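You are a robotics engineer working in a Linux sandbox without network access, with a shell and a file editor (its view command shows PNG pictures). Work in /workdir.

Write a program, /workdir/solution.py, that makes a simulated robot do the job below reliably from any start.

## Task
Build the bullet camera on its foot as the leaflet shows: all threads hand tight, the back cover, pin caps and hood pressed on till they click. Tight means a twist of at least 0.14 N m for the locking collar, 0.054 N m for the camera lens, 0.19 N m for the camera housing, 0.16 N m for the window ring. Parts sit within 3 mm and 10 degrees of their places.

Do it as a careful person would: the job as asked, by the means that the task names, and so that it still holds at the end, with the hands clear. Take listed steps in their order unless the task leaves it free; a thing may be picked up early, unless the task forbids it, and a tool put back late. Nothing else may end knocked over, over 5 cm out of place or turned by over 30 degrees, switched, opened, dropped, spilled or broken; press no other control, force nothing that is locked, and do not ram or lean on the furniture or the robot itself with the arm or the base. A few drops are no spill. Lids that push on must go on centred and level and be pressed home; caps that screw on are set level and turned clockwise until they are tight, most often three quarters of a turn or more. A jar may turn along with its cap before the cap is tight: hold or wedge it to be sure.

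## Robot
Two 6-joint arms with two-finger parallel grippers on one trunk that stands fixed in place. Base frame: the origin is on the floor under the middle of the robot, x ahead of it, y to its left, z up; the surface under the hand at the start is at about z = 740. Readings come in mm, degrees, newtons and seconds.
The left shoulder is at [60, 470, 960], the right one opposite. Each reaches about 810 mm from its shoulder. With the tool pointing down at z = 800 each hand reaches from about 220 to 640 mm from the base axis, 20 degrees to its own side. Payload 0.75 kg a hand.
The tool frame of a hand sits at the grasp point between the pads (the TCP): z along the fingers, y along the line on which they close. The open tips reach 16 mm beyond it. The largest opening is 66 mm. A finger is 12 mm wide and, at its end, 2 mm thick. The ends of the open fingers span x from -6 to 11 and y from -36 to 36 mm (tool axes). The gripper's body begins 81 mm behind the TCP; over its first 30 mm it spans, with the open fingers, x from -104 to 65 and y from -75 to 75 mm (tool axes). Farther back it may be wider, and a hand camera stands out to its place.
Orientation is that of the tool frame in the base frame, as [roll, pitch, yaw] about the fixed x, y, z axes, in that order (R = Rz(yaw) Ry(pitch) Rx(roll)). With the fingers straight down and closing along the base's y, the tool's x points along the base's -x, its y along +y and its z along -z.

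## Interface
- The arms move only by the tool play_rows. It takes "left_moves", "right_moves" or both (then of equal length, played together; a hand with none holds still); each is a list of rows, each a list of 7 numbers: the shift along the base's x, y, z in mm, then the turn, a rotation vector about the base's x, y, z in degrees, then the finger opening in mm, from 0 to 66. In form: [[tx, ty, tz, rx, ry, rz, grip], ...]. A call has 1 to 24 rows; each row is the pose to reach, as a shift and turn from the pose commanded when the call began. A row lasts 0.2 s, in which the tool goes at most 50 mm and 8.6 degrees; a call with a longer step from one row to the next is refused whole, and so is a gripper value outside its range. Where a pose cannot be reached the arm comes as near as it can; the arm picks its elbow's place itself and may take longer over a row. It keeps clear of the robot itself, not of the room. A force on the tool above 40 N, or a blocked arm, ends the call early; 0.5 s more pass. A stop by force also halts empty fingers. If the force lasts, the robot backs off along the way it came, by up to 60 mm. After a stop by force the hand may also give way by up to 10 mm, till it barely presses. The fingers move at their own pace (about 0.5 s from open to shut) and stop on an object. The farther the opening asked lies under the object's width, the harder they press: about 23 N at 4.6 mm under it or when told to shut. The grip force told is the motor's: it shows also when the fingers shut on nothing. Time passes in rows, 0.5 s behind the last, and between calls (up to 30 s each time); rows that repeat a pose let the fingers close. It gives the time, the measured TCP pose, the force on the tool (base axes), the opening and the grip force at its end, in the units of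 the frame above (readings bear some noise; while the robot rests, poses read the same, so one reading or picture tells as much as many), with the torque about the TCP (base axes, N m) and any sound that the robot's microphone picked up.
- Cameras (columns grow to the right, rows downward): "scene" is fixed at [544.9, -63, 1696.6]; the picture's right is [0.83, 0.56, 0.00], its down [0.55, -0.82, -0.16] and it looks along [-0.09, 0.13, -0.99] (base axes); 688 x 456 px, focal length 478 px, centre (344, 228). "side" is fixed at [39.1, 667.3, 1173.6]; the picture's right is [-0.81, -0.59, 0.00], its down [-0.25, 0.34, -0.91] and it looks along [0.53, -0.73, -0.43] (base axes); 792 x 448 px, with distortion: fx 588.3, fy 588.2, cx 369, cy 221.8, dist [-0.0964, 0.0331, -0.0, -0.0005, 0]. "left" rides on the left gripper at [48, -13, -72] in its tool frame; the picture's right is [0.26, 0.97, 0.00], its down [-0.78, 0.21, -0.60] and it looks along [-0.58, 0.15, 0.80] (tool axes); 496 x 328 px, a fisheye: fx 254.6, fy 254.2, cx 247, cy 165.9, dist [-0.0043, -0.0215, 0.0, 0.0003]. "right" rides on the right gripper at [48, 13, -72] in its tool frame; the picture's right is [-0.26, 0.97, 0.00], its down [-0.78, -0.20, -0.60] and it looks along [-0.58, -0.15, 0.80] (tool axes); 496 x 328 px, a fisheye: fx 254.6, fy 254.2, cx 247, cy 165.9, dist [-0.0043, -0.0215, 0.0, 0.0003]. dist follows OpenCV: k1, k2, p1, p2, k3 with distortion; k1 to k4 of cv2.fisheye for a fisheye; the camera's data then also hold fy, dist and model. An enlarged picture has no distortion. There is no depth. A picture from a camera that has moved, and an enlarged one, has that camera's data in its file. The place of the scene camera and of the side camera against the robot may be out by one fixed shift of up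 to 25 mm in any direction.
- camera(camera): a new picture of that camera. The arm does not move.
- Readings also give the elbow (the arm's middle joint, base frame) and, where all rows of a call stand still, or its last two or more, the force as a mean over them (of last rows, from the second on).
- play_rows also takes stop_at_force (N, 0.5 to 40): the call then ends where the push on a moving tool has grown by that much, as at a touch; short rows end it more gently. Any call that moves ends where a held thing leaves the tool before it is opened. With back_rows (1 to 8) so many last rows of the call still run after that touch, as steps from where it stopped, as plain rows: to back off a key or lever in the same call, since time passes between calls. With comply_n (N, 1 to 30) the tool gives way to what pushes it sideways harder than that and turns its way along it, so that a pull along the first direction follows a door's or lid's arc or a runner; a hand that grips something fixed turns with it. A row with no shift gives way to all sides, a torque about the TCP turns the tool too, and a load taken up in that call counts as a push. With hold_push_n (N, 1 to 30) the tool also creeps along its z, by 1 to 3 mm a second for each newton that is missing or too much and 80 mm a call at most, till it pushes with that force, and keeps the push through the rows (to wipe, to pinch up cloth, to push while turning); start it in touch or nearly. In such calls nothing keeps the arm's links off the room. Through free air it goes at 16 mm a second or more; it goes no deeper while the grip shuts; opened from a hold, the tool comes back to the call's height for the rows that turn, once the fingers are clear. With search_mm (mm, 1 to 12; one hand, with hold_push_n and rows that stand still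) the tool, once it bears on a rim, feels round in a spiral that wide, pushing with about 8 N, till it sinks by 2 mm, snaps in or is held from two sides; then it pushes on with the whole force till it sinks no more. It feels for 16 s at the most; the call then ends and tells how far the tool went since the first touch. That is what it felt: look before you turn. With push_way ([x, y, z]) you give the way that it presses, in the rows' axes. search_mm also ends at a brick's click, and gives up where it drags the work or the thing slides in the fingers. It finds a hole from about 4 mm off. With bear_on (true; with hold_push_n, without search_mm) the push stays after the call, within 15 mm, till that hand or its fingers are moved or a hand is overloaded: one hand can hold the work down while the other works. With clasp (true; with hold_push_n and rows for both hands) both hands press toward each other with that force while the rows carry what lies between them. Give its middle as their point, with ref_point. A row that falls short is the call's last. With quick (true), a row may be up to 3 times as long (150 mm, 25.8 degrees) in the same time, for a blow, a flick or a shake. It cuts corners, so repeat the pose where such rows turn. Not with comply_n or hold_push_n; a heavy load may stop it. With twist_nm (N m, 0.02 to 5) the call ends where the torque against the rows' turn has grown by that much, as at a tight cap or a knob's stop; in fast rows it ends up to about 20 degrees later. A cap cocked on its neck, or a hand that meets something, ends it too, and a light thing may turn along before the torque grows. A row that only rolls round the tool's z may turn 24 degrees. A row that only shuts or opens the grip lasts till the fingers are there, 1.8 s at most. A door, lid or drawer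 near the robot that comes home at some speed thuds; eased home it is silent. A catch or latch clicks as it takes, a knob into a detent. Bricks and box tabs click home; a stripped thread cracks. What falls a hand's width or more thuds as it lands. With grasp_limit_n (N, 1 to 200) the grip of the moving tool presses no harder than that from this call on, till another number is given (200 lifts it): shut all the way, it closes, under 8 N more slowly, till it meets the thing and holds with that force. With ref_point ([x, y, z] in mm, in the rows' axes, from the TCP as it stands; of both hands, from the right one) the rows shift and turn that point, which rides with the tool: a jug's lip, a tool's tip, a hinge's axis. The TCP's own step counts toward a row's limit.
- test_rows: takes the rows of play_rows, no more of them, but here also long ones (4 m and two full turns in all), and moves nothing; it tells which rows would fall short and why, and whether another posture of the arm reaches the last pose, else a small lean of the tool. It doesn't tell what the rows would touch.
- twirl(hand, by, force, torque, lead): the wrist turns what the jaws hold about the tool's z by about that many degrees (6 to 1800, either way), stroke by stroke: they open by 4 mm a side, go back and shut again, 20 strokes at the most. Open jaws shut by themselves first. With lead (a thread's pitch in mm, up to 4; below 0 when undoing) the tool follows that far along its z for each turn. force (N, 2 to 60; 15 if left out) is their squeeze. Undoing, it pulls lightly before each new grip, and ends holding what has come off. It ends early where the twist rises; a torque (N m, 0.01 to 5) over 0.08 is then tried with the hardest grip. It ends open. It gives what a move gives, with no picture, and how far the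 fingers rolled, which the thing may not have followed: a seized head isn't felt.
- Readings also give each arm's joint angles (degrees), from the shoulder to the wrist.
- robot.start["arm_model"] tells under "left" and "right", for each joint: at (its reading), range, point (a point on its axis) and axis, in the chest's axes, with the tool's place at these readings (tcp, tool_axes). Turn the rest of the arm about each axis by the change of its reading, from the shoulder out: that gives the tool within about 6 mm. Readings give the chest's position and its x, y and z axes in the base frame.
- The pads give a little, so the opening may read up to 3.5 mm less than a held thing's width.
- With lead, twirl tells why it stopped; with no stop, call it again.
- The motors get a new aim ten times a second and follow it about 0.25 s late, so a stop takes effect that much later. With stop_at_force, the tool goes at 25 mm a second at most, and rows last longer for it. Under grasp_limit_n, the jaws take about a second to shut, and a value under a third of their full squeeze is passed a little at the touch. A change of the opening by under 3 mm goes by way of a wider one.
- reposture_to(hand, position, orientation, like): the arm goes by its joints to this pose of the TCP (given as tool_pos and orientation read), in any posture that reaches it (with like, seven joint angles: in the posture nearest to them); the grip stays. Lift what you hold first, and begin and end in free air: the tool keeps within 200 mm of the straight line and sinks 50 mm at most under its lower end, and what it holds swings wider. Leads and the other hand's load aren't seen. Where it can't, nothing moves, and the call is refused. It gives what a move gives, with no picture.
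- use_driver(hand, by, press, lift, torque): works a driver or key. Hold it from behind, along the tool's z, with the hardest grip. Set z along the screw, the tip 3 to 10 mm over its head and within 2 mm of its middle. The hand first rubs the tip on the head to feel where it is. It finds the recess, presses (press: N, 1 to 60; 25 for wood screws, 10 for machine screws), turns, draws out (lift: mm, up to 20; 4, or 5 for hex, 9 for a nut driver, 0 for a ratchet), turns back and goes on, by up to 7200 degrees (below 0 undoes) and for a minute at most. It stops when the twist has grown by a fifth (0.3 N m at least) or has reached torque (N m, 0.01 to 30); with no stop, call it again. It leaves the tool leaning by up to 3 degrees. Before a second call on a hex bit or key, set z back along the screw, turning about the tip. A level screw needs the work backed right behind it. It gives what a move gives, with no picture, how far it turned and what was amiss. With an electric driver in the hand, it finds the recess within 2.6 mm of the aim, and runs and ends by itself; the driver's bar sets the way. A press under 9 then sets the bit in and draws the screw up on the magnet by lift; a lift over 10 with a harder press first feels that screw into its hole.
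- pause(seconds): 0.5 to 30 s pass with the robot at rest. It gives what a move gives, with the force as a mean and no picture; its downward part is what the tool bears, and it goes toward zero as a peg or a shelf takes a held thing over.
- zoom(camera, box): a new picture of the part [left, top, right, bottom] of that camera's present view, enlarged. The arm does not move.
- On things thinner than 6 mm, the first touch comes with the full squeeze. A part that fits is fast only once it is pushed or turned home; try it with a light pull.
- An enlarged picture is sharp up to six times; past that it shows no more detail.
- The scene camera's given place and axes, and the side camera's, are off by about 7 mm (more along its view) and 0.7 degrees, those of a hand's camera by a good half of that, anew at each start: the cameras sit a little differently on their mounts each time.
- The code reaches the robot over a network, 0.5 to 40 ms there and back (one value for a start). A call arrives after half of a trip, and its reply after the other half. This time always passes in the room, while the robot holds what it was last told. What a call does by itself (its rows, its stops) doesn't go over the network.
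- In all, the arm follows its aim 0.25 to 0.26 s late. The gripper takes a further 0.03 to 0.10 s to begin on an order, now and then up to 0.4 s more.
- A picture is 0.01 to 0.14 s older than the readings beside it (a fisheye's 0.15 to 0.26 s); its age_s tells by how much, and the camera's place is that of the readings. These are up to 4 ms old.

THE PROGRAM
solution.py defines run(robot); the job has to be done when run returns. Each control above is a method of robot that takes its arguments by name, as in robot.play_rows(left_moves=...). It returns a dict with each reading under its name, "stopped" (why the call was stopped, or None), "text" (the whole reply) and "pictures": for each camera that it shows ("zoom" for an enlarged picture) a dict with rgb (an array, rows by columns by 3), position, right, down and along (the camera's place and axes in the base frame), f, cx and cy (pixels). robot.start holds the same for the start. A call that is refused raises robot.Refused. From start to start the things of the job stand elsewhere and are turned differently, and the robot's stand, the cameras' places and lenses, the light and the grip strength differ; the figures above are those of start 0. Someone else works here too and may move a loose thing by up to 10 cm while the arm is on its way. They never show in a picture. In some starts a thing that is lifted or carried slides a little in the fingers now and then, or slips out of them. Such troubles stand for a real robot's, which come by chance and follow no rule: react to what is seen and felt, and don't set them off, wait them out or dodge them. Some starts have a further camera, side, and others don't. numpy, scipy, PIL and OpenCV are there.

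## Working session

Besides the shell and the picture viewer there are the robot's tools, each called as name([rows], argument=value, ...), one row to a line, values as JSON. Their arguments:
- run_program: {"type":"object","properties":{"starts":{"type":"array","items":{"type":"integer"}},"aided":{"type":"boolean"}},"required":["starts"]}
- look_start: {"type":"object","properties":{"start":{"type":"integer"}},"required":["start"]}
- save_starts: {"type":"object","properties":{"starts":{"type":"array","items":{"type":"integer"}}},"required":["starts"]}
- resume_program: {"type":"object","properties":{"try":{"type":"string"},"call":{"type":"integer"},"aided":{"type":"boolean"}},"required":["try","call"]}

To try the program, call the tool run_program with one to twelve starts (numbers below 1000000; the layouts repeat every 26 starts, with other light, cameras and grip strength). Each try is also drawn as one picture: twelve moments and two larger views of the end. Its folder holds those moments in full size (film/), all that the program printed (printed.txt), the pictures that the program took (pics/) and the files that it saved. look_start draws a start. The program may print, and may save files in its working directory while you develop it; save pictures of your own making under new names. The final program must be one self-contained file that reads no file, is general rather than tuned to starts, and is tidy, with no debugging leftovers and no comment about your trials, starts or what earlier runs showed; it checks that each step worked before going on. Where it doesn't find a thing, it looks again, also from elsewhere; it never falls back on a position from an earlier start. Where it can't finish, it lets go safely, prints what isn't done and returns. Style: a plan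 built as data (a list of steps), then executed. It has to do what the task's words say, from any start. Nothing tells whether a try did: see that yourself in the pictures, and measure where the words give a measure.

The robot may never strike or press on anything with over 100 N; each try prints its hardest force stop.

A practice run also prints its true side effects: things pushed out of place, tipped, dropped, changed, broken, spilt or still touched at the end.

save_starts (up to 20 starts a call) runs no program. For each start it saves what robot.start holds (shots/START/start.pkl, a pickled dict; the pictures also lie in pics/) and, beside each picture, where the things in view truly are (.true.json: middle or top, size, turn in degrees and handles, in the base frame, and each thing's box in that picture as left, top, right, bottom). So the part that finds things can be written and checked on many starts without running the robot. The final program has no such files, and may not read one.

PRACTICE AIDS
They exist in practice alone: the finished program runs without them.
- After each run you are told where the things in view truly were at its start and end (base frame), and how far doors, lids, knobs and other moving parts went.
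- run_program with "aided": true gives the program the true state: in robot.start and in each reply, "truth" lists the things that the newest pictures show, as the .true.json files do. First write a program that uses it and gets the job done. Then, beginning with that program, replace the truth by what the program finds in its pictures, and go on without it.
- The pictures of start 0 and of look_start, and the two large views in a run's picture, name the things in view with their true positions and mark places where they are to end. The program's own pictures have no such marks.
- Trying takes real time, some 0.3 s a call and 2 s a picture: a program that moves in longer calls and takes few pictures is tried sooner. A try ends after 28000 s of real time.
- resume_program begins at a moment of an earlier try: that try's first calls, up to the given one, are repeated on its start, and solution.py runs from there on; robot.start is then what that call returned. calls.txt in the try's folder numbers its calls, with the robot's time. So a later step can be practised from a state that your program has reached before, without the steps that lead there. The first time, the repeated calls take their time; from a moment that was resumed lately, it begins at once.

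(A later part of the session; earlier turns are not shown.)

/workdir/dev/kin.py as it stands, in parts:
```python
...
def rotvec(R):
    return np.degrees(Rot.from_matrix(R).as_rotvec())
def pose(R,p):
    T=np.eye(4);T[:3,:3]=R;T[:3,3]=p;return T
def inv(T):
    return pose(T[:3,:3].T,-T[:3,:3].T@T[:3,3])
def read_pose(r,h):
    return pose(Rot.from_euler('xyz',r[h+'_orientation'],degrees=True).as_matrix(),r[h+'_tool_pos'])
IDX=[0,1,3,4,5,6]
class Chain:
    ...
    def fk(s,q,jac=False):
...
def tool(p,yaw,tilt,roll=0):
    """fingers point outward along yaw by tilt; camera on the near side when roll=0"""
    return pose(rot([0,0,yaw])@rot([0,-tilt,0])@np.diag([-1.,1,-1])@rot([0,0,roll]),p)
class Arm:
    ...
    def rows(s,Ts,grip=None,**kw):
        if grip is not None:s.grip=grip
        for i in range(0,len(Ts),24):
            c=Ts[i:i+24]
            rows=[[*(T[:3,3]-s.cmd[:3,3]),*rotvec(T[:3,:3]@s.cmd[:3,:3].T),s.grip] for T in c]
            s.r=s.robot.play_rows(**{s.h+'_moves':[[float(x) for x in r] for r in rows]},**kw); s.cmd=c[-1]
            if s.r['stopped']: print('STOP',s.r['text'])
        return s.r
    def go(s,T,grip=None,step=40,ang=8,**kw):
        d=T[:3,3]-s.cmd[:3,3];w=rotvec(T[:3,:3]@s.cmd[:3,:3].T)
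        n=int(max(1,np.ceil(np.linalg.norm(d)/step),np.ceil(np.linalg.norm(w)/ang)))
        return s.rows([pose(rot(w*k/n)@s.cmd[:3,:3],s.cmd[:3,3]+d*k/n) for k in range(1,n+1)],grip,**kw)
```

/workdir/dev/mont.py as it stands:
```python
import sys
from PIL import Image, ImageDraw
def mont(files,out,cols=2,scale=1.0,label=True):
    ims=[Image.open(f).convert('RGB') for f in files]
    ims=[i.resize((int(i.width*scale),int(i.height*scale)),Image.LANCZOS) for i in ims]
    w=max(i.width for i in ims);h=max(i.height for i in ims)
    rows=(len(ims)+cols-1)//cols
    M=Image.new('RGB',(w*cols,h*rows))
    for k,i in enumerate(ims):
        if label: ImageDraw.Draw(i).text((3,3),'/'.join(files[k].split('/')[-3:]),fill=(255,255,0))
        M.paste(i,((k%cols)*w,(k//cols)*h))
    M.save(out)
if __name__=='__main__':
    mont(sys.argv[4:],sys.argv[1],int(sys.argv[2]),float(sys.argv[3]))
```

```bash
cd /workdir; tail -qn1 runs/*/printed.txt | cut -c1-100; cut -c1-260 runs/005_start0/printed.txt
```

```text
{'position': array([  39.1,  667.3, 1173.6]), 'right': array([-0.8075, -0.5899,  0.    ]), 'down': a
{'stopped': None, 'text': 'right hand would fall short: row 1 (row 1: the arm is stretched; short by
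wall 1798006913.5232809 53.60397529602051 75.3
wall 1798006892.0367362 57.569894313812256 75.7
wall 1798006891.5272167 58.231449842453 73.7
wall 1798006891.7503211 56.46484375 73.2
wall 1798006913.7376375 54.117223501205444 72.3
wall 1798006891.5463238 57.69507074356079 72.7
left (350, 150, 1000) 0 0 0 err [-3.3  0.   0.9] [-0.   0.2  0.1] q [48.  14.4 82.3  0.2 83.5 48. ] dq [-0.19  0.34 -0.3  -0.17 -0.22 -0.24] fkerr [0.3 0.3 0.1] [-6.4, 4.6, -1.6] [0.12, 0.01, 0.1]
left (400, 200, 950) -40 0 0 err [-0.5 -1.1  4.1] [-0.7  0.6  0.3] q [38.2 16.9 87.8  0.9 75.4 -1.7] dq [ 0.25  0.17  0.52 -0.9  -0.74  0.1 ] fkerr [-0.2  0.2 -0.2] [-0.1, 0.3, 3.9] [0.16, 0.05, 0.08]
left (400, 200, 950) -40 0 90 err [-1.2  2.5  0.2] [0.9 2.3 0.7] q [ 38.   18.2  86.7   0.7  77.5 -91.6] dq [ 0.47 -1.14  1.62 -0.75 -2.89  0.03] fkerr [-0.1 -0.3 -0.5] [-5.6, 4.9, -1.5] [-0.12, -0.05, 0.13]
left (400, 200, 950) -40 0 -90 err [ 0.1  1.5 -4.8] [ 1.1  0.4 -0.1] q [38.6 17.7 88.3 -0.6 75.  88.5] dq [-0.15 -0.65  0.05  0.65 -0.39 -0.11] fkerr [-0.5  0.1  0.1] [4.6, -2.2, -1.9] [0.11, 0.05, -0.18]
left (330, 50, 950) -50 15 0 err [ 0.3  4.6 -0.7] [0.3 1.2 0.4] q [57.4 19.9 85.3 -1.3 60.8  8.3] dq [ 0.7   0.11 -0.12 -1.11 -0.78  0.68] fkerr [ 0.3 -0.4  0.1] [-5.7, 10.1, -1.8] [0.15, 0.08, 0.12]
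left (450, 100, 930) -45 20 0 err [-1.8  2.  -3.6] [ 0.   1.4 -0. ] q [42.9 25.7 81.6  2.  53.9 -3. ] dq [ 0.37 -0.3   0.01 -1.26 -0.85  0.88] fkerr [-0.4 -0.1 -0.1] [-8.9, 7.1, -1.2] [0.16, 0.08, 0.09]
left (480, 70, 900) -45 30 0 err [ 0.7 -0.7  2.2] [-0.5  0.7 -0.6] q [42.9 30.5 81.6  3.4 38.2 -4.7] dq [ 0.41 -0.06  0.6  -2.02 -0.78  2.09] fkerr [-0.4  0.  -0.1] [0.0, -2.2, 4.2] [0.12, 0.1, 0.06]
left (500, 50, 880) -45 35 0 err [-2.4  2.3 -3.7] [ 0.1  1.6 -0.6] q [42.9 35.5 79.7  4.5 31.2 -5.6] dq [ 0.46 -0.21  0.02 -2.63 -1.14  2.58] fkerr [-0.1 -0.  -0.4] [-8.7, 7.5, 1.9] [0.09, 0.07, 0.07]
left (500, 50, 880) -15 35 0 err [-1.7  4.2 -4.2] [-0.1  0.4 -0.2] q [ 49.5  38.   75.5 -29.3  40.6  52.5] dq [ 0.34  0.48 -1.61 -0.18  1.09  0.04] fkerr [ 0.2  0.3 -0. ] [-7.8, 9.9, 0.4] [-0.13, -0.09, 0.01]
left (500, 50, 880) -75 35 0 err [-5.   1.5 -3.9] [ 0.   1.7 -0.5] q [ 36.8  39.3  73.   31.9  44.9 -56.6] dq [ 0.21 -0.19 -0.29 -1.16 -1.28  0.64] fkerr [ 0.1 -0.1  0.1] [-10.7, 5.8, 1.4] [0.05, -0.07, 0.13]
left (480, 70, 900) -45 30 0 err [ -0.4   1.5 -13.8] [ 0.1  1.5 -0.3] q [42.8 31.8 82.3  3.5 37.1 -4.6] dq [ 0.51 -1.36 -0.1  -2.12  0.32  1.99] fkerr [ 0.2 -0.3  0.1] [9.1, -8.0, -2.8] [-0.13, -0.08, -0.09]
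left (450, 250, 900) -20 0 0 err [-1.1 -2.4 -5.1] [-0.6  1.1 -0.3] q [29.3 23.5 89.5  1.1 67.8  8.5] dq [ 0.12 -0.86  0.25 -1.09 -0.14  0.87] fkerr [-0.2  0.2 -0.4] [10.4, -5.5, -2.1] [-0.08, -0.09, -0.11]
left (300, 250, 900) -20 0 0 err [ 0.5  0.9 -1.7] [-0.4  0.7  0.1] q [ 41.9   2.4 119.7   0.9  58.2  21.5] dq [ 0.6  -0.3  -0.04 -0.88  0.08  0.95] fkerr [-0.2 -0.1 -0.2] [6.7, -4.3, -0.7] [0.04, 0.1, -0.09]
right (350, 150, 1000) 0 0 0 err [-0.6 -2.4  1.8] [ 0.3 -0.1  0.2] q [47.5 14.1 82.6  0.2 83.  47.3] dq [ 0.31  0.66 -0.63 -0.17  0.3   0.46] fkerr [ 0.6 -0.3 -0.1] [-6.3, -6.9, -3.2] [0.15, -0.03, 0.1]
right (400, 200, 950) -40 0 0 err [-2.3  2.1  6.3] [ 0.8  0.6 -0.3] q [38.4 16.7 87.7  1.  75.7 -1.6] dq [ 0.06  0.37  0.6  -1.   -1.02  0.01] fkerr [-0.  -0.2 -0.4] [-1.1, 0.5, 3.7] [-0.1, 0.11, -0.11]
right (400, 200, 950) -40 0 90 err [-1.8 -2.7  3. ] [-0.8  2.6 -0.6] q [ 37.9  18.   86.3   0.9  78.2 -91.8] dq [ 0.56 -0.94  2.02 -0.94 -3.57  0.22] fkerr [0.2 0.2 0.2] [-8.5, -6.4, -2.0] [0.1, -0.08, -0.12]
right (400, 200, 950) -40 0 -90 err [-1.1 -2.8 -2.3] [-1.2  0.2  0.2] q [38.6 17.3 88.5 -0.8 75.1 88.6] dq [-0.15 -0.23 -0.19  0.84 -0.47 -0.21] fkerr [ 0.1 -0.2 -0.4] [2.2, 1.2, -2.3] [0.12, -0.03, 0.13]
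right (330, 50, 950) -50 15 0 err [ 0.  -6.5  1.7] [-0.1  1.1 -0.1] q [57.3 19.3 85.9 -1.2 60.7  7.9] dq [ 0.8   0.71 -0.74 -1.21 -0.66  1.09] fkerr [-0.2 -0.1 -0.6] [-5.9, -9.3, -2.3] [0.01, -0.03, -0.08]
right (450, 100, 930) -45 20 0 err [-2.1 -5.8 -2.6] [0.5 1.4 0.2] q [42.4 24.9 82.8  2.7 53.  -3.8] dq [ 0.87  0.5  -1.21 -1.96  0.06  1.69] fkerr [0.1 0.3 0.1] [-7.7, -6.5, -0.4] [-0.11, 0.07, -0.03]
right (480, 70, 900) -45 30 0 err [ 0.9 -4.  -0.5] [0.4 0.8 0.3] q [42.5 30.3 82.5  3.5 37.7 -4.8] dq [ 0.81  0.14 -0.31 -2.12 -0.26  2.19] fkerr [ 0.1 -0.1 -0.4] [-2.1, -3.6, 2.0] [-0.09, 0.14, -0.05]
right (500, 50, 880) -45 35 0 err [-1.3 -5.9 -2.2] [-0.1  1.3  0.5] q [42.6 34.9 80.4  4.6 30.8 -5.9] dq [ 0.76  0.39 -0.69 -2.73 -0.72  2.89] fkerr [-0.2  0.3  0.5] [-8.4, -8.1, 2.0] [-0.16, 0.11, 0.06]
right (500, 50, 880) -15 35 0 err [-2.3 -4.3 -1.7] [0.  0.2 0.6] q [ 49.5  37.6  75.7 -29.2  40.5  52. ] dq [ 0.35  0.89 -1.85 -0.27  1.22  0.54] fkerr [ 0.5 -0.3  0.3] [-8.1, -8.9, 1.3] [-0.03, -0.08, 0.1]
right (500, 50, 880) -75 35 0 err [-5.4 -2.9 -1.3] [0.1 1.8 0.8] q [ 36.6  39.   73.1  32.1  45.4 -56.9] dq [ 0.41  0.11 -0.37 -1.35 -1.78  0.93] fkerr [ 0.1  0.  -0.2] [-10.5, -8.0, 2.0] [-0.06, -0.06, -0.08]
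right (480, 70, 900) -45 30 0 err [ -1.2  -3.4 -10.8] [-0.3  1.4  0.7] q [42.7 31.2 82.7  3.6 37.4 -5.1] dq [ 0.61 -0.76 -0.51 -2.22  0.04  2.49] fkerr [-0.1  0.1  0. ] [9.6, 7.8, -2.6] [0.08, -0.09, 0.03]
right (450, 250, 900) -20 0 0 err [-3.3 -0.7 -3.1] [0.4 1.1 0.4] q [29.1 22.8 90.1  1.1 67.9  8.3] dq [ 0.33 -0.16 -0.37 -1.09 -0.22  1.08] fkerr [0.2 0.1 0.1] [9.0, 4.8, -2.7] [0.05, -0.13, 0.11]
right (300, 250, 900) -20 0 0 err [-3.1 -4.   0.6] [ 0.5  0.7 -0. ] q [ 41.8   1.4 120.5   1.   58.4  21.2] dq [ 0.71  0.71 -0.87 -0.98 -0.09  1.25] fkerr [ 0.1 -0.1 -0.5] [7.0, 4.3, -2.3] [-0.04, 0.1, 0.02]
wall 1798006913.5232809 53.60397529602051 75.3
```

```bash
cd /workdir; P=runs/005_start0/pics; ls $P | grep png | tr '\n' ' '; python3 dev/mont.py /tmp/a.png 3 1 $(ls $P/*_left.png | sed -n '2,10p')
```

```text
000_left.png 000_right.png 000_scene.png 000_side.png 004_left.png 008_left.png 011_left.png 015_left.png 018_left.png 022_left.png 025_left.png 028_left.png 032_left.png 035_left.png 039_left.png 042_left.png 046_left.png 051_right.png 055_right.png 058_right.png 062_right.png 065_right.png 069_right.png 072_right.png 075_right.png 079_right.png 082_right.png 086_right.png 089_right.png 093_right.png 
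```

View /tmp/a.png

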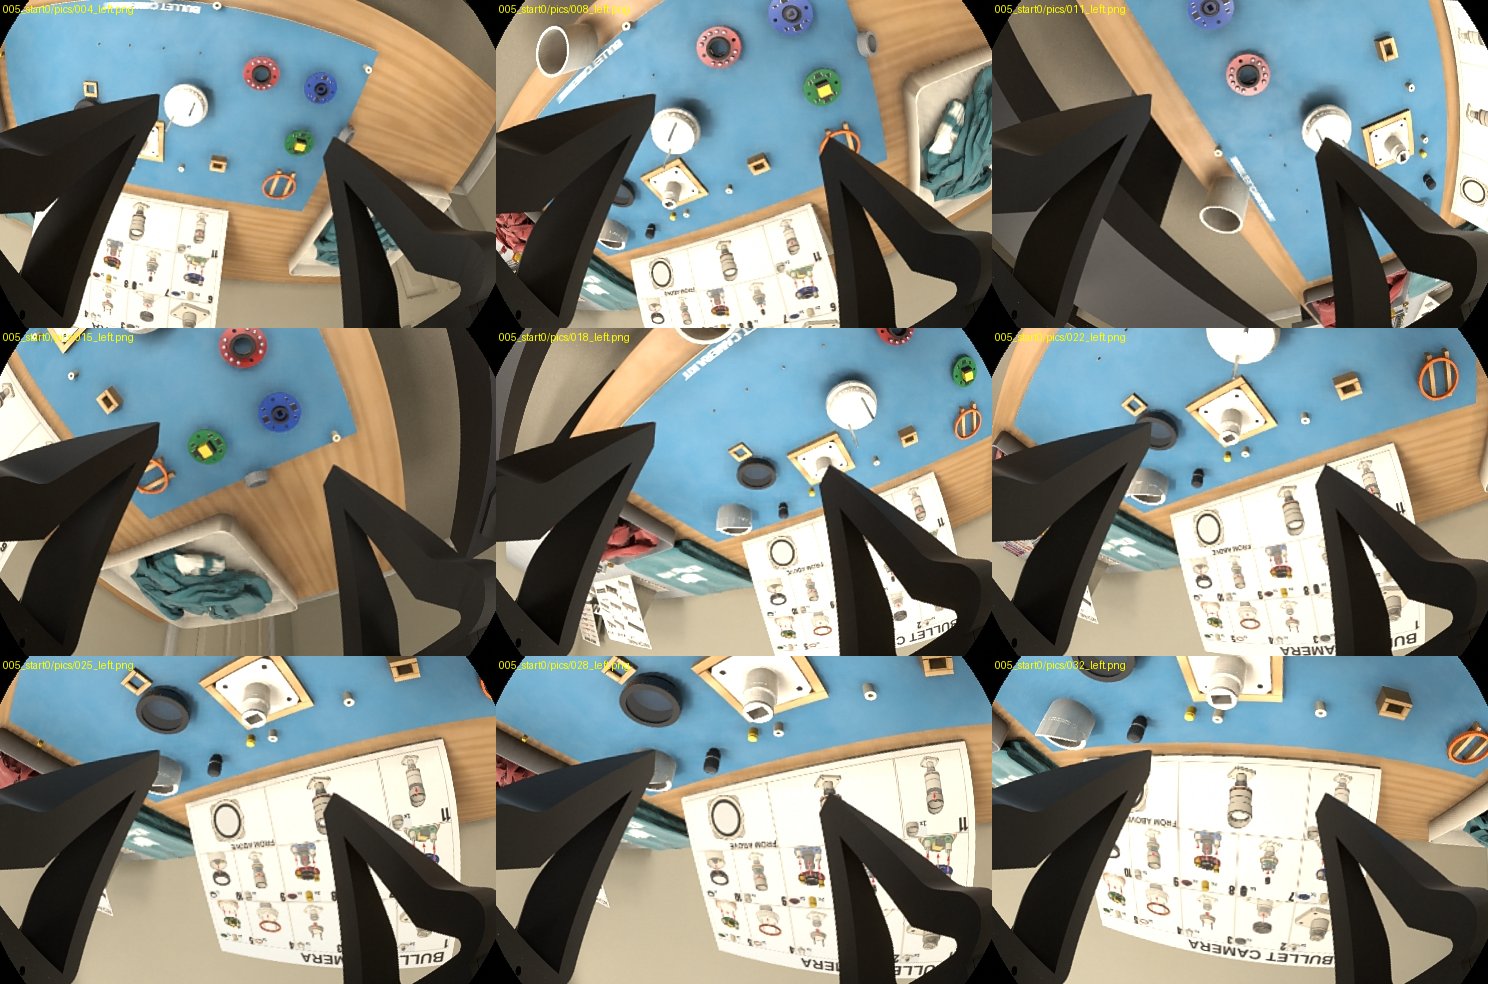

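```bash
cd /workdir; cat >> dev/kin.py <<'E'
import cv2
def cam_pose(p):
    R=np.array([p['right'],p['down'],p['along']]).T; U,_,V=np.linalg.svd(R)
    return pose(U@V,p['position'])
def project(p,X,T=None):
    T=cam_pose(p) if T is None else T
    c=(np.atleast_2d(X)-T[:3,3])@T[:3,:3]
    if p.get('model')=='fisheye':
        r=np.hypot(c[:,0],c[:,1])+1e-9; th=np.arctan2(r,c[:,2]);k=p['dist']
        d=th*(1+k[0]*th**2+k[1]*th**4+k[2]*th**6+k[3]*th**8)/r; x,y=c[:,0]*d,c[:,1]*d
    else:
        x,y=c[:,0]/c[:,2],c[:,1]/c[:,2]
        if 'dist' in p:
            k=p['dist'];r2=x*x+y*y;g=1+k[0]*r2+k[1]*r2**2+k[4]*r2**3
            x,y=x*g+2*k[2]*x*y+k[3]*(r2+2*x*x),y*g+k[2]*(r2+2*y*y)+2*k[3]*x*y
    return np.c_[p['f']*x+p['cx'],p.get('fy',p['f'])*y+p['cy']]
def zoom_at(robot,cam,X,size,base=None):
    p=base or robot.start['pictures'][cam]; u=project(p,X)[0]; d=np.linalg.norm(np.array(X)-p['position'])
    H,W=p['rgb'].shape[:2]; h=size/d*p['f']/2; w=h*(W/H if cam in('scene','side') else 1)
    box=[max(0,u[0]-w),max(0,u[1]-h),min(W,u[0]+w),min(H,u[1]+h)]
    return robot.zoom(camera=cam,box=[float(b) for b in box])['pictures']['zoom']
E
cat > solution.py <<'E'
import sys,time,pickle
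sys.path.insert(0,'/workdir/dev')
from kin import *
def run(robot):
    A={h:Arm(robot,h) for h in('left','right')}
    log=[]
    a=A['right']; A['left'].go(tool([300,450,1050],0,0))
    for t in robot.start['truth']:
        try: log.append((t['name'],t,zoom_at(robot,'scene',t['centre'],90)))
        except Exception as e: print(e)
    log.append(('foot',None,zoom_at(robot,'scene',[530,120,770],90)))
    for yaw,g in [(0,66),(90,66),(90,0),(180,30),(45,30)]:
        T=tool([420,-60,900],yaw,0); a.go(T,g); a.go(T); 
        log.append(('grip',a.r,zoom_at(robot,'scene',[420,-60,1000],300)))
        log.append(('tips',a.r,zoom_at(robot,'scene',[420,-60,920],100)))
        log.append(('tips_side',a.r,zoom_at(robot,'side',[420,-60,920],100)))
        log.append(('hand',a.r,robot.zoom(camera='right',box=[120,0,400,280])['pictures']['zoom']))
    pickle.dump((robot.start,log),open('log.pkl','wb'))
E
```

```text
(no output)
```

run_program(starts=[12], aided=true)

```text
start 12: the program ran to its end; ended at 18 s after 48 calls; force stops 0; side effects: none; picture: runs/006_start12/film.png
truly, at the start (base frame, mm): sealing ring middle [575.0, 351.0, 760.0], turned -90.0 degrees; power board middle [485.0, 355.0, 763.0], turned -90.0 degrees; sensor board middle [395.0, 355.0, 763.0], turned -90.0 degrees; infrared board middle [395.0, 275.0, 762.0], turned -90.0 degrees; short spacer middle [549.0, -60.0, 755.0], turned -144.0 degrees; short spacer middle [352.0, 248.0, 755.0], turned 50.0 degrees; short spacer middle [482.0, 52.0, 755.0], turned 20.0 degrees; short spacer middle [399.0, -120.0, 755.0], turned 110.0 degrees; locking collar middle [289.0, 279.0, 746.0], turned -146.0 degrees; back cover middle [576.0, 203.0, 788.0], turned -56.0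 degrees; camera lens middle [435.0, -60.0, 763.0], turned -175.0 degrees; pin cap middle [391.0, -150.0, 756.0], turned -8.0 degrees; pin cap middle [627.0, -186.0, 746.0], turned 78.0 degrees; camera housing middle [461.0, -140.0, 777.0], turned 105.0 degrees; window ring middle [328.0, -64.0, 758.0], turned 152.0 degrees; sun hood middle [367.0, 96.0, 773.0], turned -154.0 degrees
truly, at the end (base frame, mm): sealing ring middle [575.0, 351.0, 760.0], turned -90.0 degrees; power board middle [485.0, 355.0, 763.0], turned -90.0 degrees; sensor board middle [395.0, 355.0, 763.0], turned -90.0 degrees; infrared board middle [395.0, 275.0, 762.0], turned -90.0 degrees; short spacer middle [549.0, -60.0, 755.0], turned -144.0 degrees; short spacer middle [352.0, 248.0, 755.0], turned 50.0 degrees; short spacer middle [482.0, 52.0, 755.0], turned 20.0 degrees; short spacer middle [399.0, -120.0, 755.0], turned 110.0 degrees; locking collar middle [289.0, 279.0, 746.0], turned -146.0 degrees; back cover middle [576.0, 203.0, 788.0], turned -56.0 degrees; camera lens middle [435.0, -60.0, 763.0], turned -175.0 degrees; pin cap middle [391.0, -150.0, 756.0], turned -8.0 degrees; pin cap middle [627.0, -186.0, 746.0], turned 78.0 degrees; camera housing middle [461.0, -140.0, 777.0], turned 105.0 degrees; window ring middle [328.0, -64.0, 758.0], turned 152.0 degrees; sun hood middle [367.0, 96.0, 773.0], turned -154.0 degrees
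```

```bash
cd /workdir; cat > dev/show.py <<'E'
import numpy as np
from PIL import Image,ImageDraw
def show(ims,out='/tmp/a.png',cols=3,scale=1.0,labels=None):
    ims=[Image.fromarray(np.ascontiguousarray(i)) for i in ims]
    ims=[i.resize((int(i.width*scale),int(i.height*scale)),Image.LANCZOS) for i in ims]
    w=max(i.width for i in ims);h=max(i.height for i in ims)
    M=Image.new('RGB',(w*cols,h*((len(ims)+cols-1)//cols)))
    for k,i in enumerate(ims):
        ImageDraw.Draw(i).text((3,3),str(labels[k] if labels else k),fill=(255,255,0))
        M.paste(i,((k%cols)*w,(k//cols)*h))
    M.save(out)
E
python3 - <<'E'
import sys,pickle;sys.path.insert(0,'dev')
from show import *
st,log=pickle.load(open('runs/006_start12/log.pkl','rb'))
show([l[2]['rgb'] for l in log if l[0] in('grip','tips')][:6],'/tmp/a.png',2)
print([l[0] for l in log])
show([l[2]['rgb'] for l in log if l[0] in('foot','back cover','camera lens','camera housing','window ring','sun hood')],'/tmp/b.png',2)
E
```

```text
['sealing ring', 'power board', 'sensor board', 'infrared board', 'short spacer', 'short spacer', 'short spacer', 'short spacer', 'locking collar', 'back cover', 'camera lens', 'pin cap', 'pin cap', 'camera housing', 'window ring', 'sun hood', 'foot', 'grip', 'tips', 'tips_side', 'hand', 'grip', 'tips', 'tips_side', 'hand', 'grip', 'tips', 'tips_side', 'hand', 'grip', 'tips', 'tips_side', 'hand', 'grip', 'tips', 'tips_side', 'hand']
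```

View /tmp/a.png

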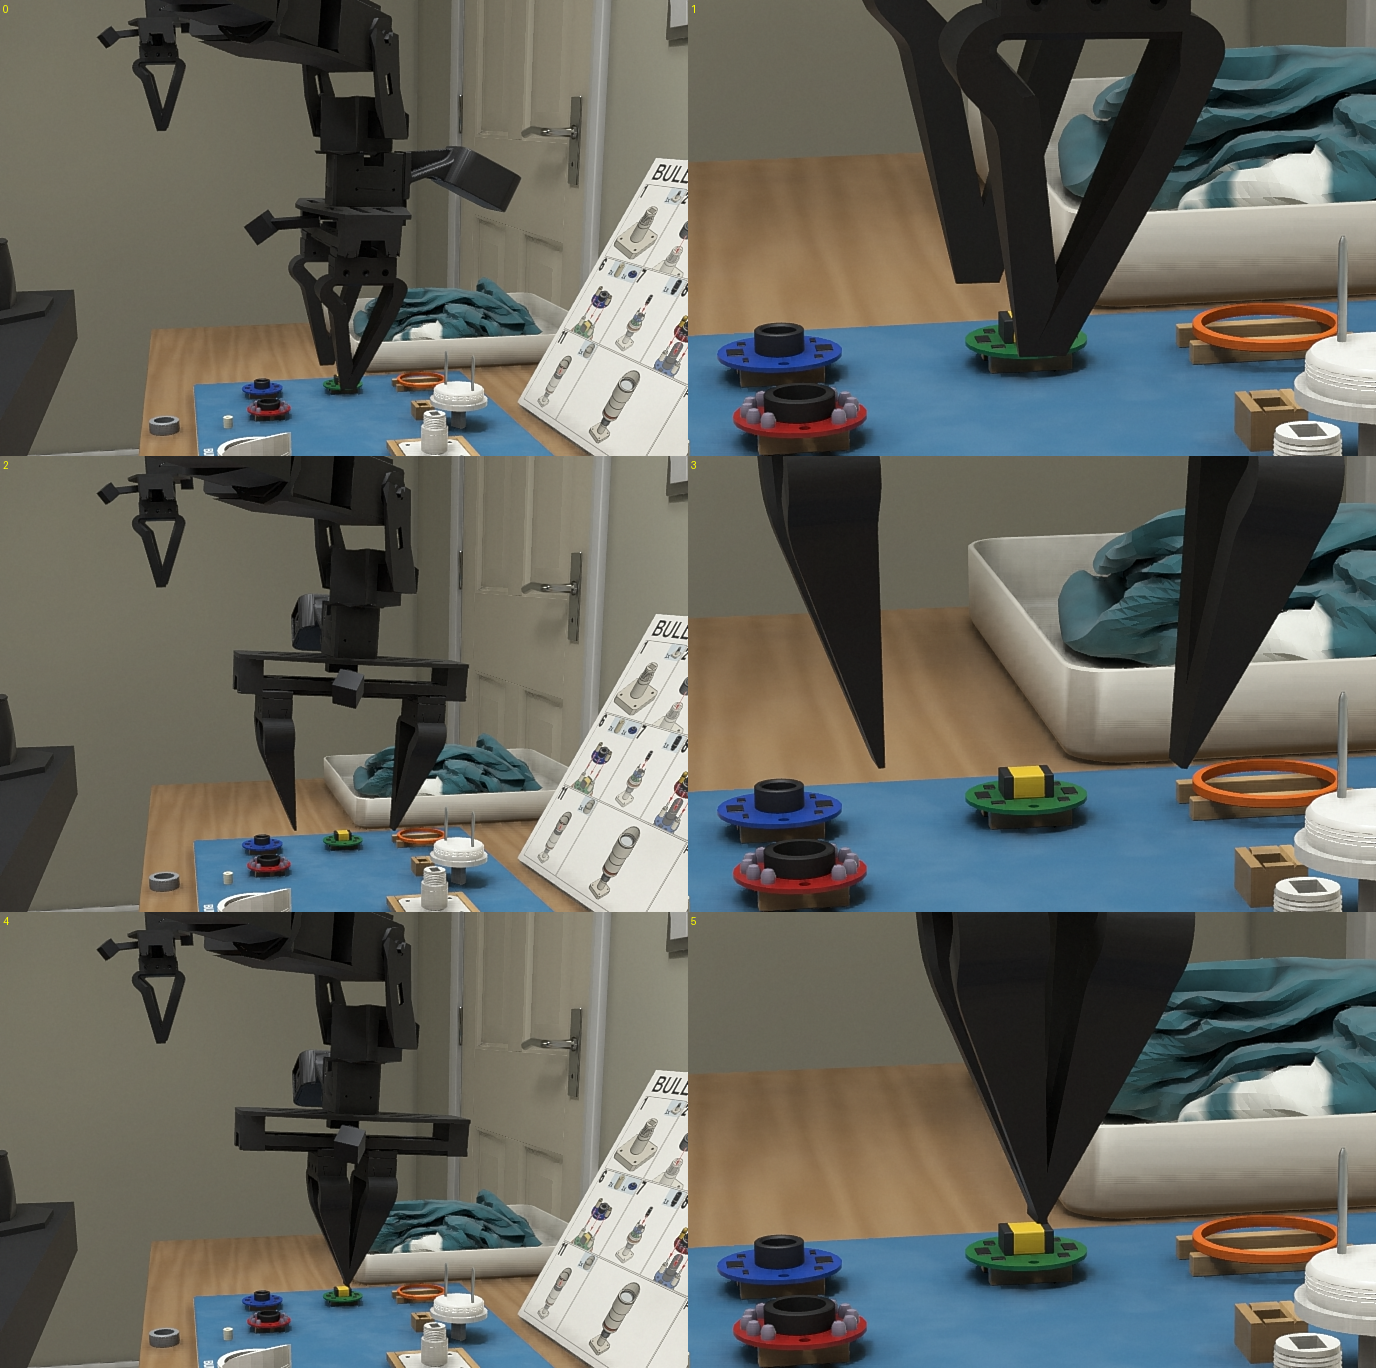

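View /tmp/b.png

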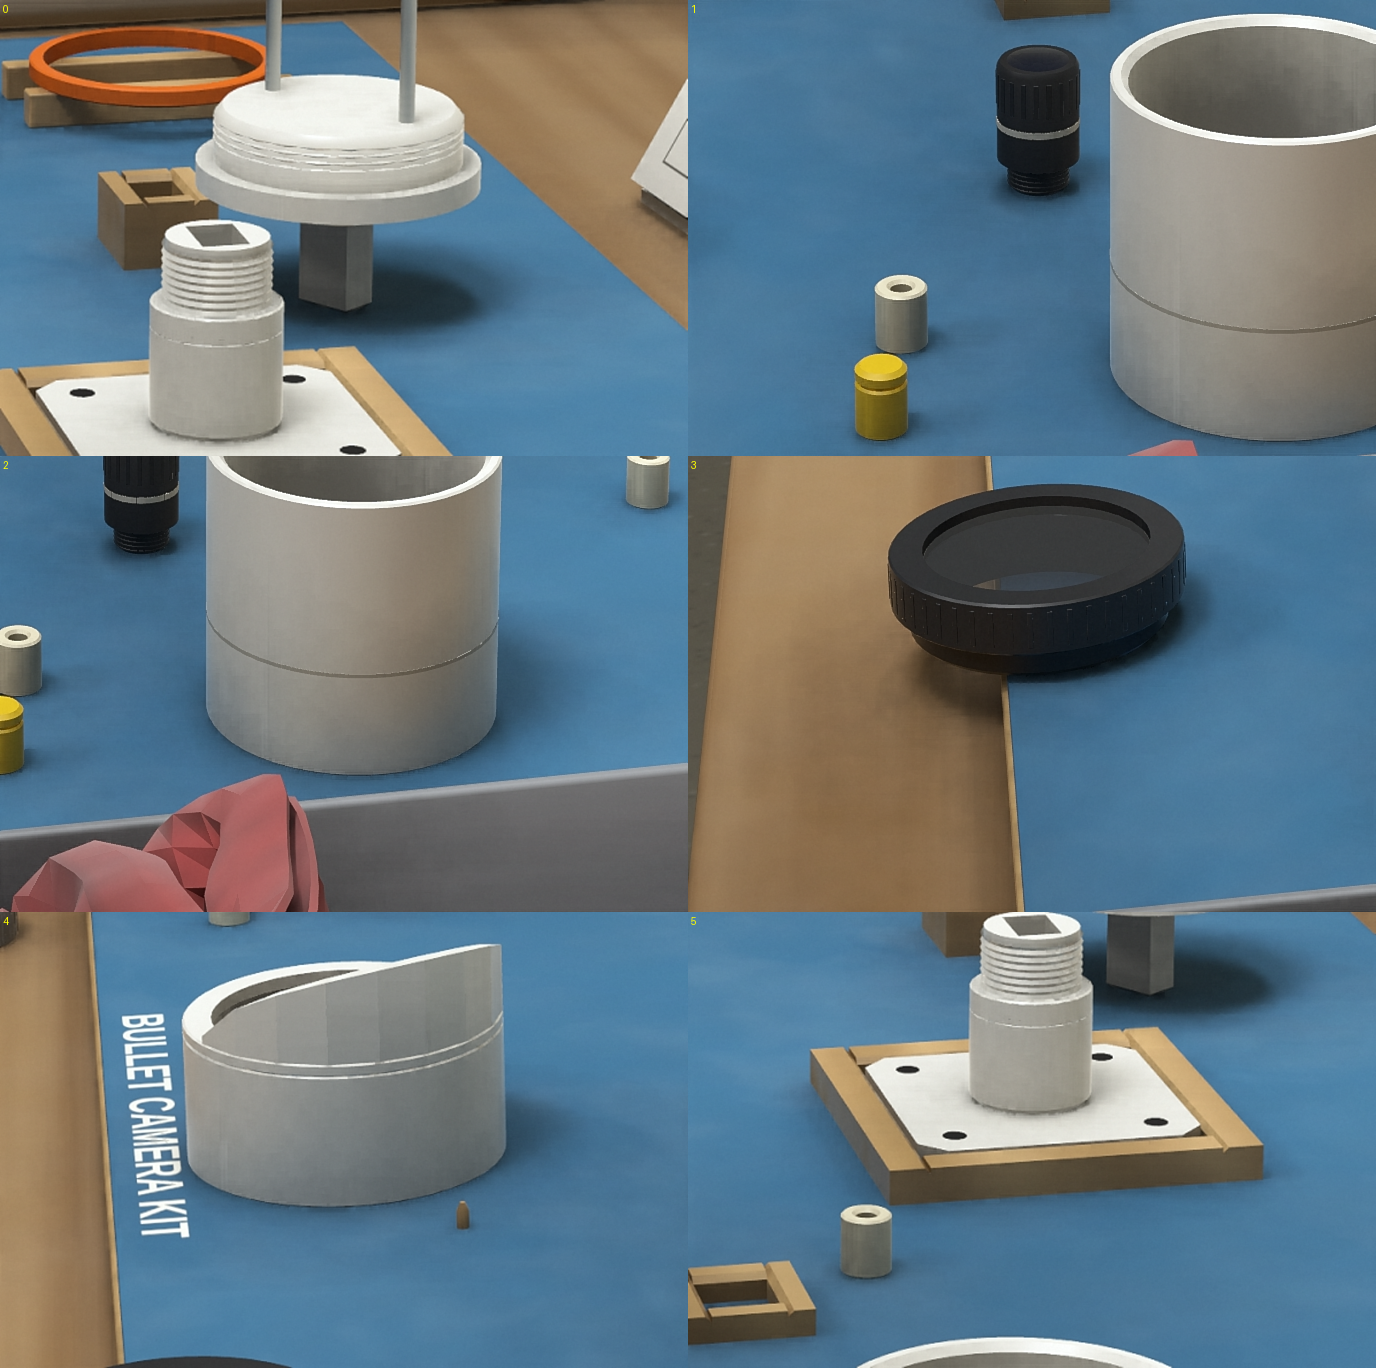

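```bash
cd /workdir; cat >> dev/kin.py <<'E'
def Rz(a):
    c,s=np.cos(np.radians(a)),np.sin(np.radians(a));return np.array([[c,-s,0],[s,c,0],[0,0,1]])
def Ry(a):
    c,s=np.cos(np.radians(a)),np.sin(np.radians(a));return np.array([[c,0,s],[0,1,0],[-s,0,c]])
def afk(q,sg):
    """analytic: sg=+1 left"""
    R=Rz(-sg*q[0]); p=np.array([60,470*sg,960.])
    R=R@Ry(q[1]); p=p+R@[60,0,300]
    R=R@Ry(q[2]); p=p+R@[0,0,300]
    R=R@Rz(-sg*q[3])@Ry(q[4])@Rz(-sg*q[5])
    return pose(R,p+R@[0,0,200])
E
python3 - <<'E'
import sys,pickle;sys.path.insert(0,'dev')
from kin import *
np.set_printoptions(precision=2,suppress=True,linewidth=200)
for s in (0,1):
  st,log=pickle.load(open(f'runs/005_start{s}/log.pkl','rb'))
  for h,sg in(('left',1),('right',-1)):
    c=Chain(st['arm_model'][h],np.array([0,0,960.]))
    for q in ([40,20,80,0,60,0],[40,20,80,30,60,50]):
        A=c.fk(q);B=afk(q,sg);D=inv(B)@A;print(h,D[:3,3],rotvec(D[:3,:3]))
    D=[inv(afk(np.array(l[2][h+'_joint angles'])[IDX],sg))@read_pose(l[2],h) for l in log if l[0]==h]
    print(np.mean([d[:3,3] for d in D],0),np.std([d[:3,3] for d in D],0),np.mean([rotvec(d[:3,:3]) for d in D],0))
    print([l[2]['chest position'] for l in log][:4])
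E
```

```text
left [ 0.26 -0.03 -0.56] [ 0.   -0.04 -0.05]
left [ 0.18  0.21 -0.52] [-0.   -0.04 -0.05]
[ 0.13 -0.04 -0.63] [0.28 0.24 0.22] [ 0.   -0.06 -0.07]
[[-0.1, 0.1, 960.0], [-0.1, 0.1, 960.0], [-0.1, 0.1, 960.0], [-0.1, 0.1, 960.0]]
right [ 0.28 -0.01 -0.51] [-0.   -0.05  0.05]
right [ 0.19 -0.27 -0.52] [-0.   -0.05  0.05]
[ 0.26  0.01 -0.6 ] [0.3  0.29 0.26] [ 0.01 -0.04  0.02]
[[-0.1, 0.1, 960.0], [-0.1, 0.1, 960.0], [-0.1, 0.1, 960.0], [-0.1, 0.1, 960.0]]
left [ 0.29 -0.03 -0.54] [-0.   -0.05 -0.04]
left [ 0.22  0.22 -0.5 ] [-0.   -0.05 -0.04]
[ 0.1   0.08 -0.45] [0.31 0.39 0.39] [-0.01 -0.06 -0.03]
[[0.1, -0.1, 959.9], [0.1, -0.1, 959.9], [0.1, -0.1, 959.9], [0.1, -0.1, 959.9]]
right [ 0.24 -0.05 -0.55] [-0.   -0.04  0.04]
right [ 0.18 -0.25 -0.55] [ 0.01 -0.04  0.04]
[ 0.09 -0.07 -0.41] [0.22 0.35 0.36] [-0.   -0.06  0.03]
[[0.1, -0.1, 959.9], [0.1, -0.1, 959.9], [0.1, -0.1, 959.9], [0.1, -0.1, 959.9]]
```

```bash
cd /workdir; cat >> dev/kin.py <<'E'
LT=199.45; LO=59.55
def afk(q,sg):
    R=Rz(-sg*q[0]); p=np.array([60,470*sg,960.])
    R=R@Ry(q[1]); p=p+R@[LO,0,300]
    R=R@Ry(q[2]); p=p+R@[0,0,300]
    R=R@Rz(-sg*q[3])@Ry(q[4])@Rz(-sg*q[5])
    return pose(R,p+R@[0,0,LT])
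def aik(T,sg):
    w=T[:3,3]-LT*T[:3,2]-[60,470*sg,960.]
    q0=-sg*np.degrees(np.arctan2(w[1],w[0])); r=np.hypot(w[0],w[1]); d=np.hypot(r,w[2])
    a=np.hypot(LO,300); off=np.degrees(np.arctan2(LO,300))
    bend=np.degrees(np.arccos(np.clip((d*d-a*a-300**2)/(2*a*300),-1,1)))
    up=np.degrees(np.arctan2(r,w[2])-np.arctan2(300*np.sin(np.radians(bend)),a+300*np.cos(np.radians(bend))))
    q1=up-off;q2=bend+off
    M=(Rz(-sg*q0)@Ry(q1+q2)).T@T[:3,:3]
    q4=np.degrees(np.arccos(M[2,2])); q3=-sg*np.degrees(np.arctan2(M[1,2],M[0,2])); q5=-sg*np.degrees(np.arctan2(M[2,1],-M[2,0]))
    return np.array([q0,q1,q2,q3,q4,q5])
E
cat > solution.py <<'E'
import sys,time,pickle
sys.path.insert(0,'/workdir/dev')
from kin import *
def run(robot):
    A={h:Arm(robot,h) for h in('left','right')}
    log=[]
    A['right'].go(tool([300,-400,1050],0,0))
    a=A['left']; T=tool([500,50,920],-44,30); a.go(T); a.go(T)
    q=aik(T,1); 
    def step(tag,q,n=1):
        r=a.rows([afk(q,1)]*n); log.append((tag,q.copy(),aik(a.T,1),a.q,r['left_force'],r['left_moment'],r['time'],a.T))
    for j,st in enumerate([.06,.08,.1,.1,.1,.1]):
        for d in [1]*20+[-1]*34+[1]*14:
            q[j]+=d*st; step(j,q)
    for k in range(5): step(9,q,10)
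    pickle.dump(log,open('log.pkl','wb'))
E
```

```text
(no output)
```

run_program(starts=[1,2])

```text
start 1: the program ran to its end; ended at 318 s after 416 calls; force stops 0; side effects: none; picture: runs/007_start1/film.png
truly, at the start (base frame, mm): sealing ring middle [575.0, 351.0, 760.0], turned -90.0 degrees; power board middle [485.0, 355.0, 763.0], turned -90.0 degrees; sensor board middle [395.0, 355.0, 763.0], turned -90.0 degrees; infrared board middle [395.0, 275.0, 762.0], turned -90.0 degrees; short spacer middle [345.0, 88.0, 755.0], turned 106.0 degrees; short spacer middle [523.0, 303.0, 755.0], turned 148.0 degrees; short spacer middle [339.0, 57.0, 755.0], turned -86.0 degrees; short spacer middle [305.0, 54.0, 745.0], turned -94.0 degrees; locking collar middle [580.0, 424.0, 754.0], turned -77.0 degrees; back cover middle [476.0, 25.0, 788.0], turned 92.0 degrees; camera lens middle [329.0, 20.0, 763.0], turned -37.0 degrees; pin cap middle [650.0, -144.0, 744.0], turned -95.0 degrees; pin cap middle [414.0, 146.0, 756.0], turned -96.0 degrees; camera housing middle [634.0, 95.0, 777.0], turned -98.0 degrees; window ring middle [370.0, -154.0, 758.0], turned 15.0 degrees; sun hood middle [609.0, -67.0, 773.0], turned -41.0 degrees
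truly, at the end (base frame, mm): sealing ring middle [575.0, 351.0, 760.0], turned -90.0 degrees; power board middle [485.0, 355.0, 763.0], turned -90.0 degrees; sensor board middle [395.0, 355.0, 763.0], turned -90.0 degrees; infrared board middle [395.0, 275.0, 762.0], turned -90.0 degrees; short spacer middle [345.0, 88.0, 755.0], turned 106.0 degrees; short spacer middle [523.0, 303.0, 755.0], turned 148.0 degrees; short spacer middle [339.0, 57.0, 755.0], turned -86.0 degrees; short spacer middle [305.0, 54.0, 745.0], turned -94.0 degrees; locking collar middle [580.0, 424.0, 754.0], turned -77.0 degrees; back cover middle [476.0, 25.0, 788.0], turned 92.0 degrees; camera lens middle [329.0, 20.0, 763.0], turned -37.0 degrees; pin cap middle [650.0, -144.0, 744.0], turned -95.0 degrees; pin cap middle [414.0, 146.0, 756.0], turned -96.0 degrees; camera housing middle [634.0, 95.0, 777.0], turned -98.0 degrees; window ring middle [370.0, -154.0, 758.0], turned 15.0 degrees; sun hood middle [609.0, -67.0, 773.0], turned -41.0 degrees

start 2: the program ran to its end; ended at 319 s after 416 calls; force stops 0; side effects: none; picture: runs/007_start2/film.png
truly, at the start (base frame, mm): sealing ring middle [575.0, 251.0, 760.0], turned -90.0 degrees; power board middle [485.0, 255.0, 763.0], turned -90.0 degrees; sensor board middle [395.0, 255.0, 763.0], turned -90.0 degrees; infrared board middle [395.0, 175.0, 762.0], turned -90.0 degrees; short spacer middle [354.0, 287.0, 755.0], turned 67.0 degrees; short spacer middle [610.0, -89.0, 755.0], turned -68.0 degrees; short spacer middle [491.0, -38.0, 755.0], turned -168.0 degrees; short spacer middle [353.0, 65.0, 755.0], turned -36.0 degrees; locking collar middle [538.0, -119.0, 756.0], turned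 -149.0 degrees; back cover middle [613.0, 113.0, 788.0], turned -88.0 degrees; camera lens middle [463.0, -140.0, 763.0], turned 60.0 degrees; pin cap middle [340.0, -168.0, 756.0], turned -104.0 degrees; pin cap middle [455.0, 31.0, 756.0], turned 123.0 degrees; camera housing middle [325.0, -219.0, 777.0], turned 92.0 degrees; window ring middle [322.0, -39.0, 758.0], turned 133.0 degrees; sun hood middle [562.0, -191.0, 773.0], turned -105.0 degrees
truly, at the end (base frame, mm): sealing ring middle [575.0, 251.0, 760.0], turned -90.0 degrees; power board middle [485.0, 255.0, 763.0], turned -90.0 degrees; sensor board middle [395.0, 255.0, 763.0], turned -90.0 degrees; infrared board middle [395.0, 175.0, 762.0], turned -90.0 degrees; short spacer middle [354.0, 287.0, 755.0], turned 67.0 degrees; short spacer middle [610.0, -89.0, 755.0], turned -68.0 degrees; short spacer middle [491.0, -38.0, 755.0], turned -168.0 degrees; short spacer middle [353.0, 65.0, 755.0], turned -36.0 degrees; locking collar middle [538.0, -119.0, 756.0], turned -149.0 degrees; back cover middle [613.0, 113.0, 788.0], turned -88.0 degrees; camera lens middle [463.0, -140.0, 763.0], turned 60.0 degrees; pin cap middle [340.0, -168.0, 756.0], turned -104.0 degrees; pin cap middle [455.0, 31.0, 756.0], turned 123.0 degrees; camera housing middle [325.0, -219.0, 777.0], turned 92.0 degrees; window ring middle [322.0, -39.0, 758.0], turned 133.0 degrees; sun hood middle [562.0, -191.0, 773.0], turned -105.0 degrees
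```

```bash
cd /workdir; cat > dev/plot.py <<'E'
import numpy as np,cv2
COL=[(220,40,40),(30,140,30),(40,40,220),(200,140,0),(150,0,170),(0,160,170),(0,0,0),(130,130,130)]
def plot(series,title='',w=480,h=300,dots=True,line=True):
    im=np.full((h,w,3),255,np.uint8)
    X=np.concatenate([np.asarray(s[0],float) for s in series]);Y=np.concatenate([np.asarray(s[1],float) for s in series])
    x0,x1,y0,y1=X.min(),X.max()+1e-9,Y.min(),Y.max()+1e-9
    f=lambda x,y:(int(45+(x-x0)/(x1-x0)*(w-55)),int(h-20-(y-y0)/(y1-y0)*(h-40)))
    for k in range(5):
        y=y0+(y1-y0)*k/4;x=x0+(x1-x0)*k/4
        cv2.line(im,f(x0,y),f(x1,y),(225,225,225));cv2.putText(im,'%.3g'%y,(0,f(x0,y)[1]),0,.35,(0,0,0))
        cv2.line(im,f(x,y0),f(x,y1),(225,225,225));cv2.putText(im,'%.3g'%x,(f(x,y0)[0]-15,h-5),0,.35,(0,0,0))
    for k,s in enumerate(series):
        P=[f(x,y) for x,y in zip(s[0],s[1])]
        if line:
            for a,b in zip(P,P[1:]):cv2.line(im,a,b,COL[k%8],1,16)
        if dots:
            for a in P:cv2.circle(im,a,2,COL[k%8],-1)
    cv2.putText(im,title,(60,12),0,.45,(0,0,0));return im
E
python3 - <<'E'
import sys,pickle;sys.path.insert(0,'dev')
from show import *;from plot import *
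L=[pickle.load(open(f'runs/007_start{s}/log.pkl','rb')) for s in(1,2)]
ims=[]
for j in range(6):
    S=[]
    for log in L:
        l=[x for x in log if x[0]==j];c=np.array([x[1][j] for x in l]);m=np.array([x[2][j] for x in l]);S.append((c-c[0],m-c[0]))
    ims.append(plot(S,f'joint {j} meas vs cmd'))
for log in L:
    ims.append(plot([(np.arange(len(log)),[x[2][j]-x[1][j] for x in log]) for j in range(6)],'meas-cmd',dots=False))
show(ims,cols=3)
E
```

```text
(no output)
```

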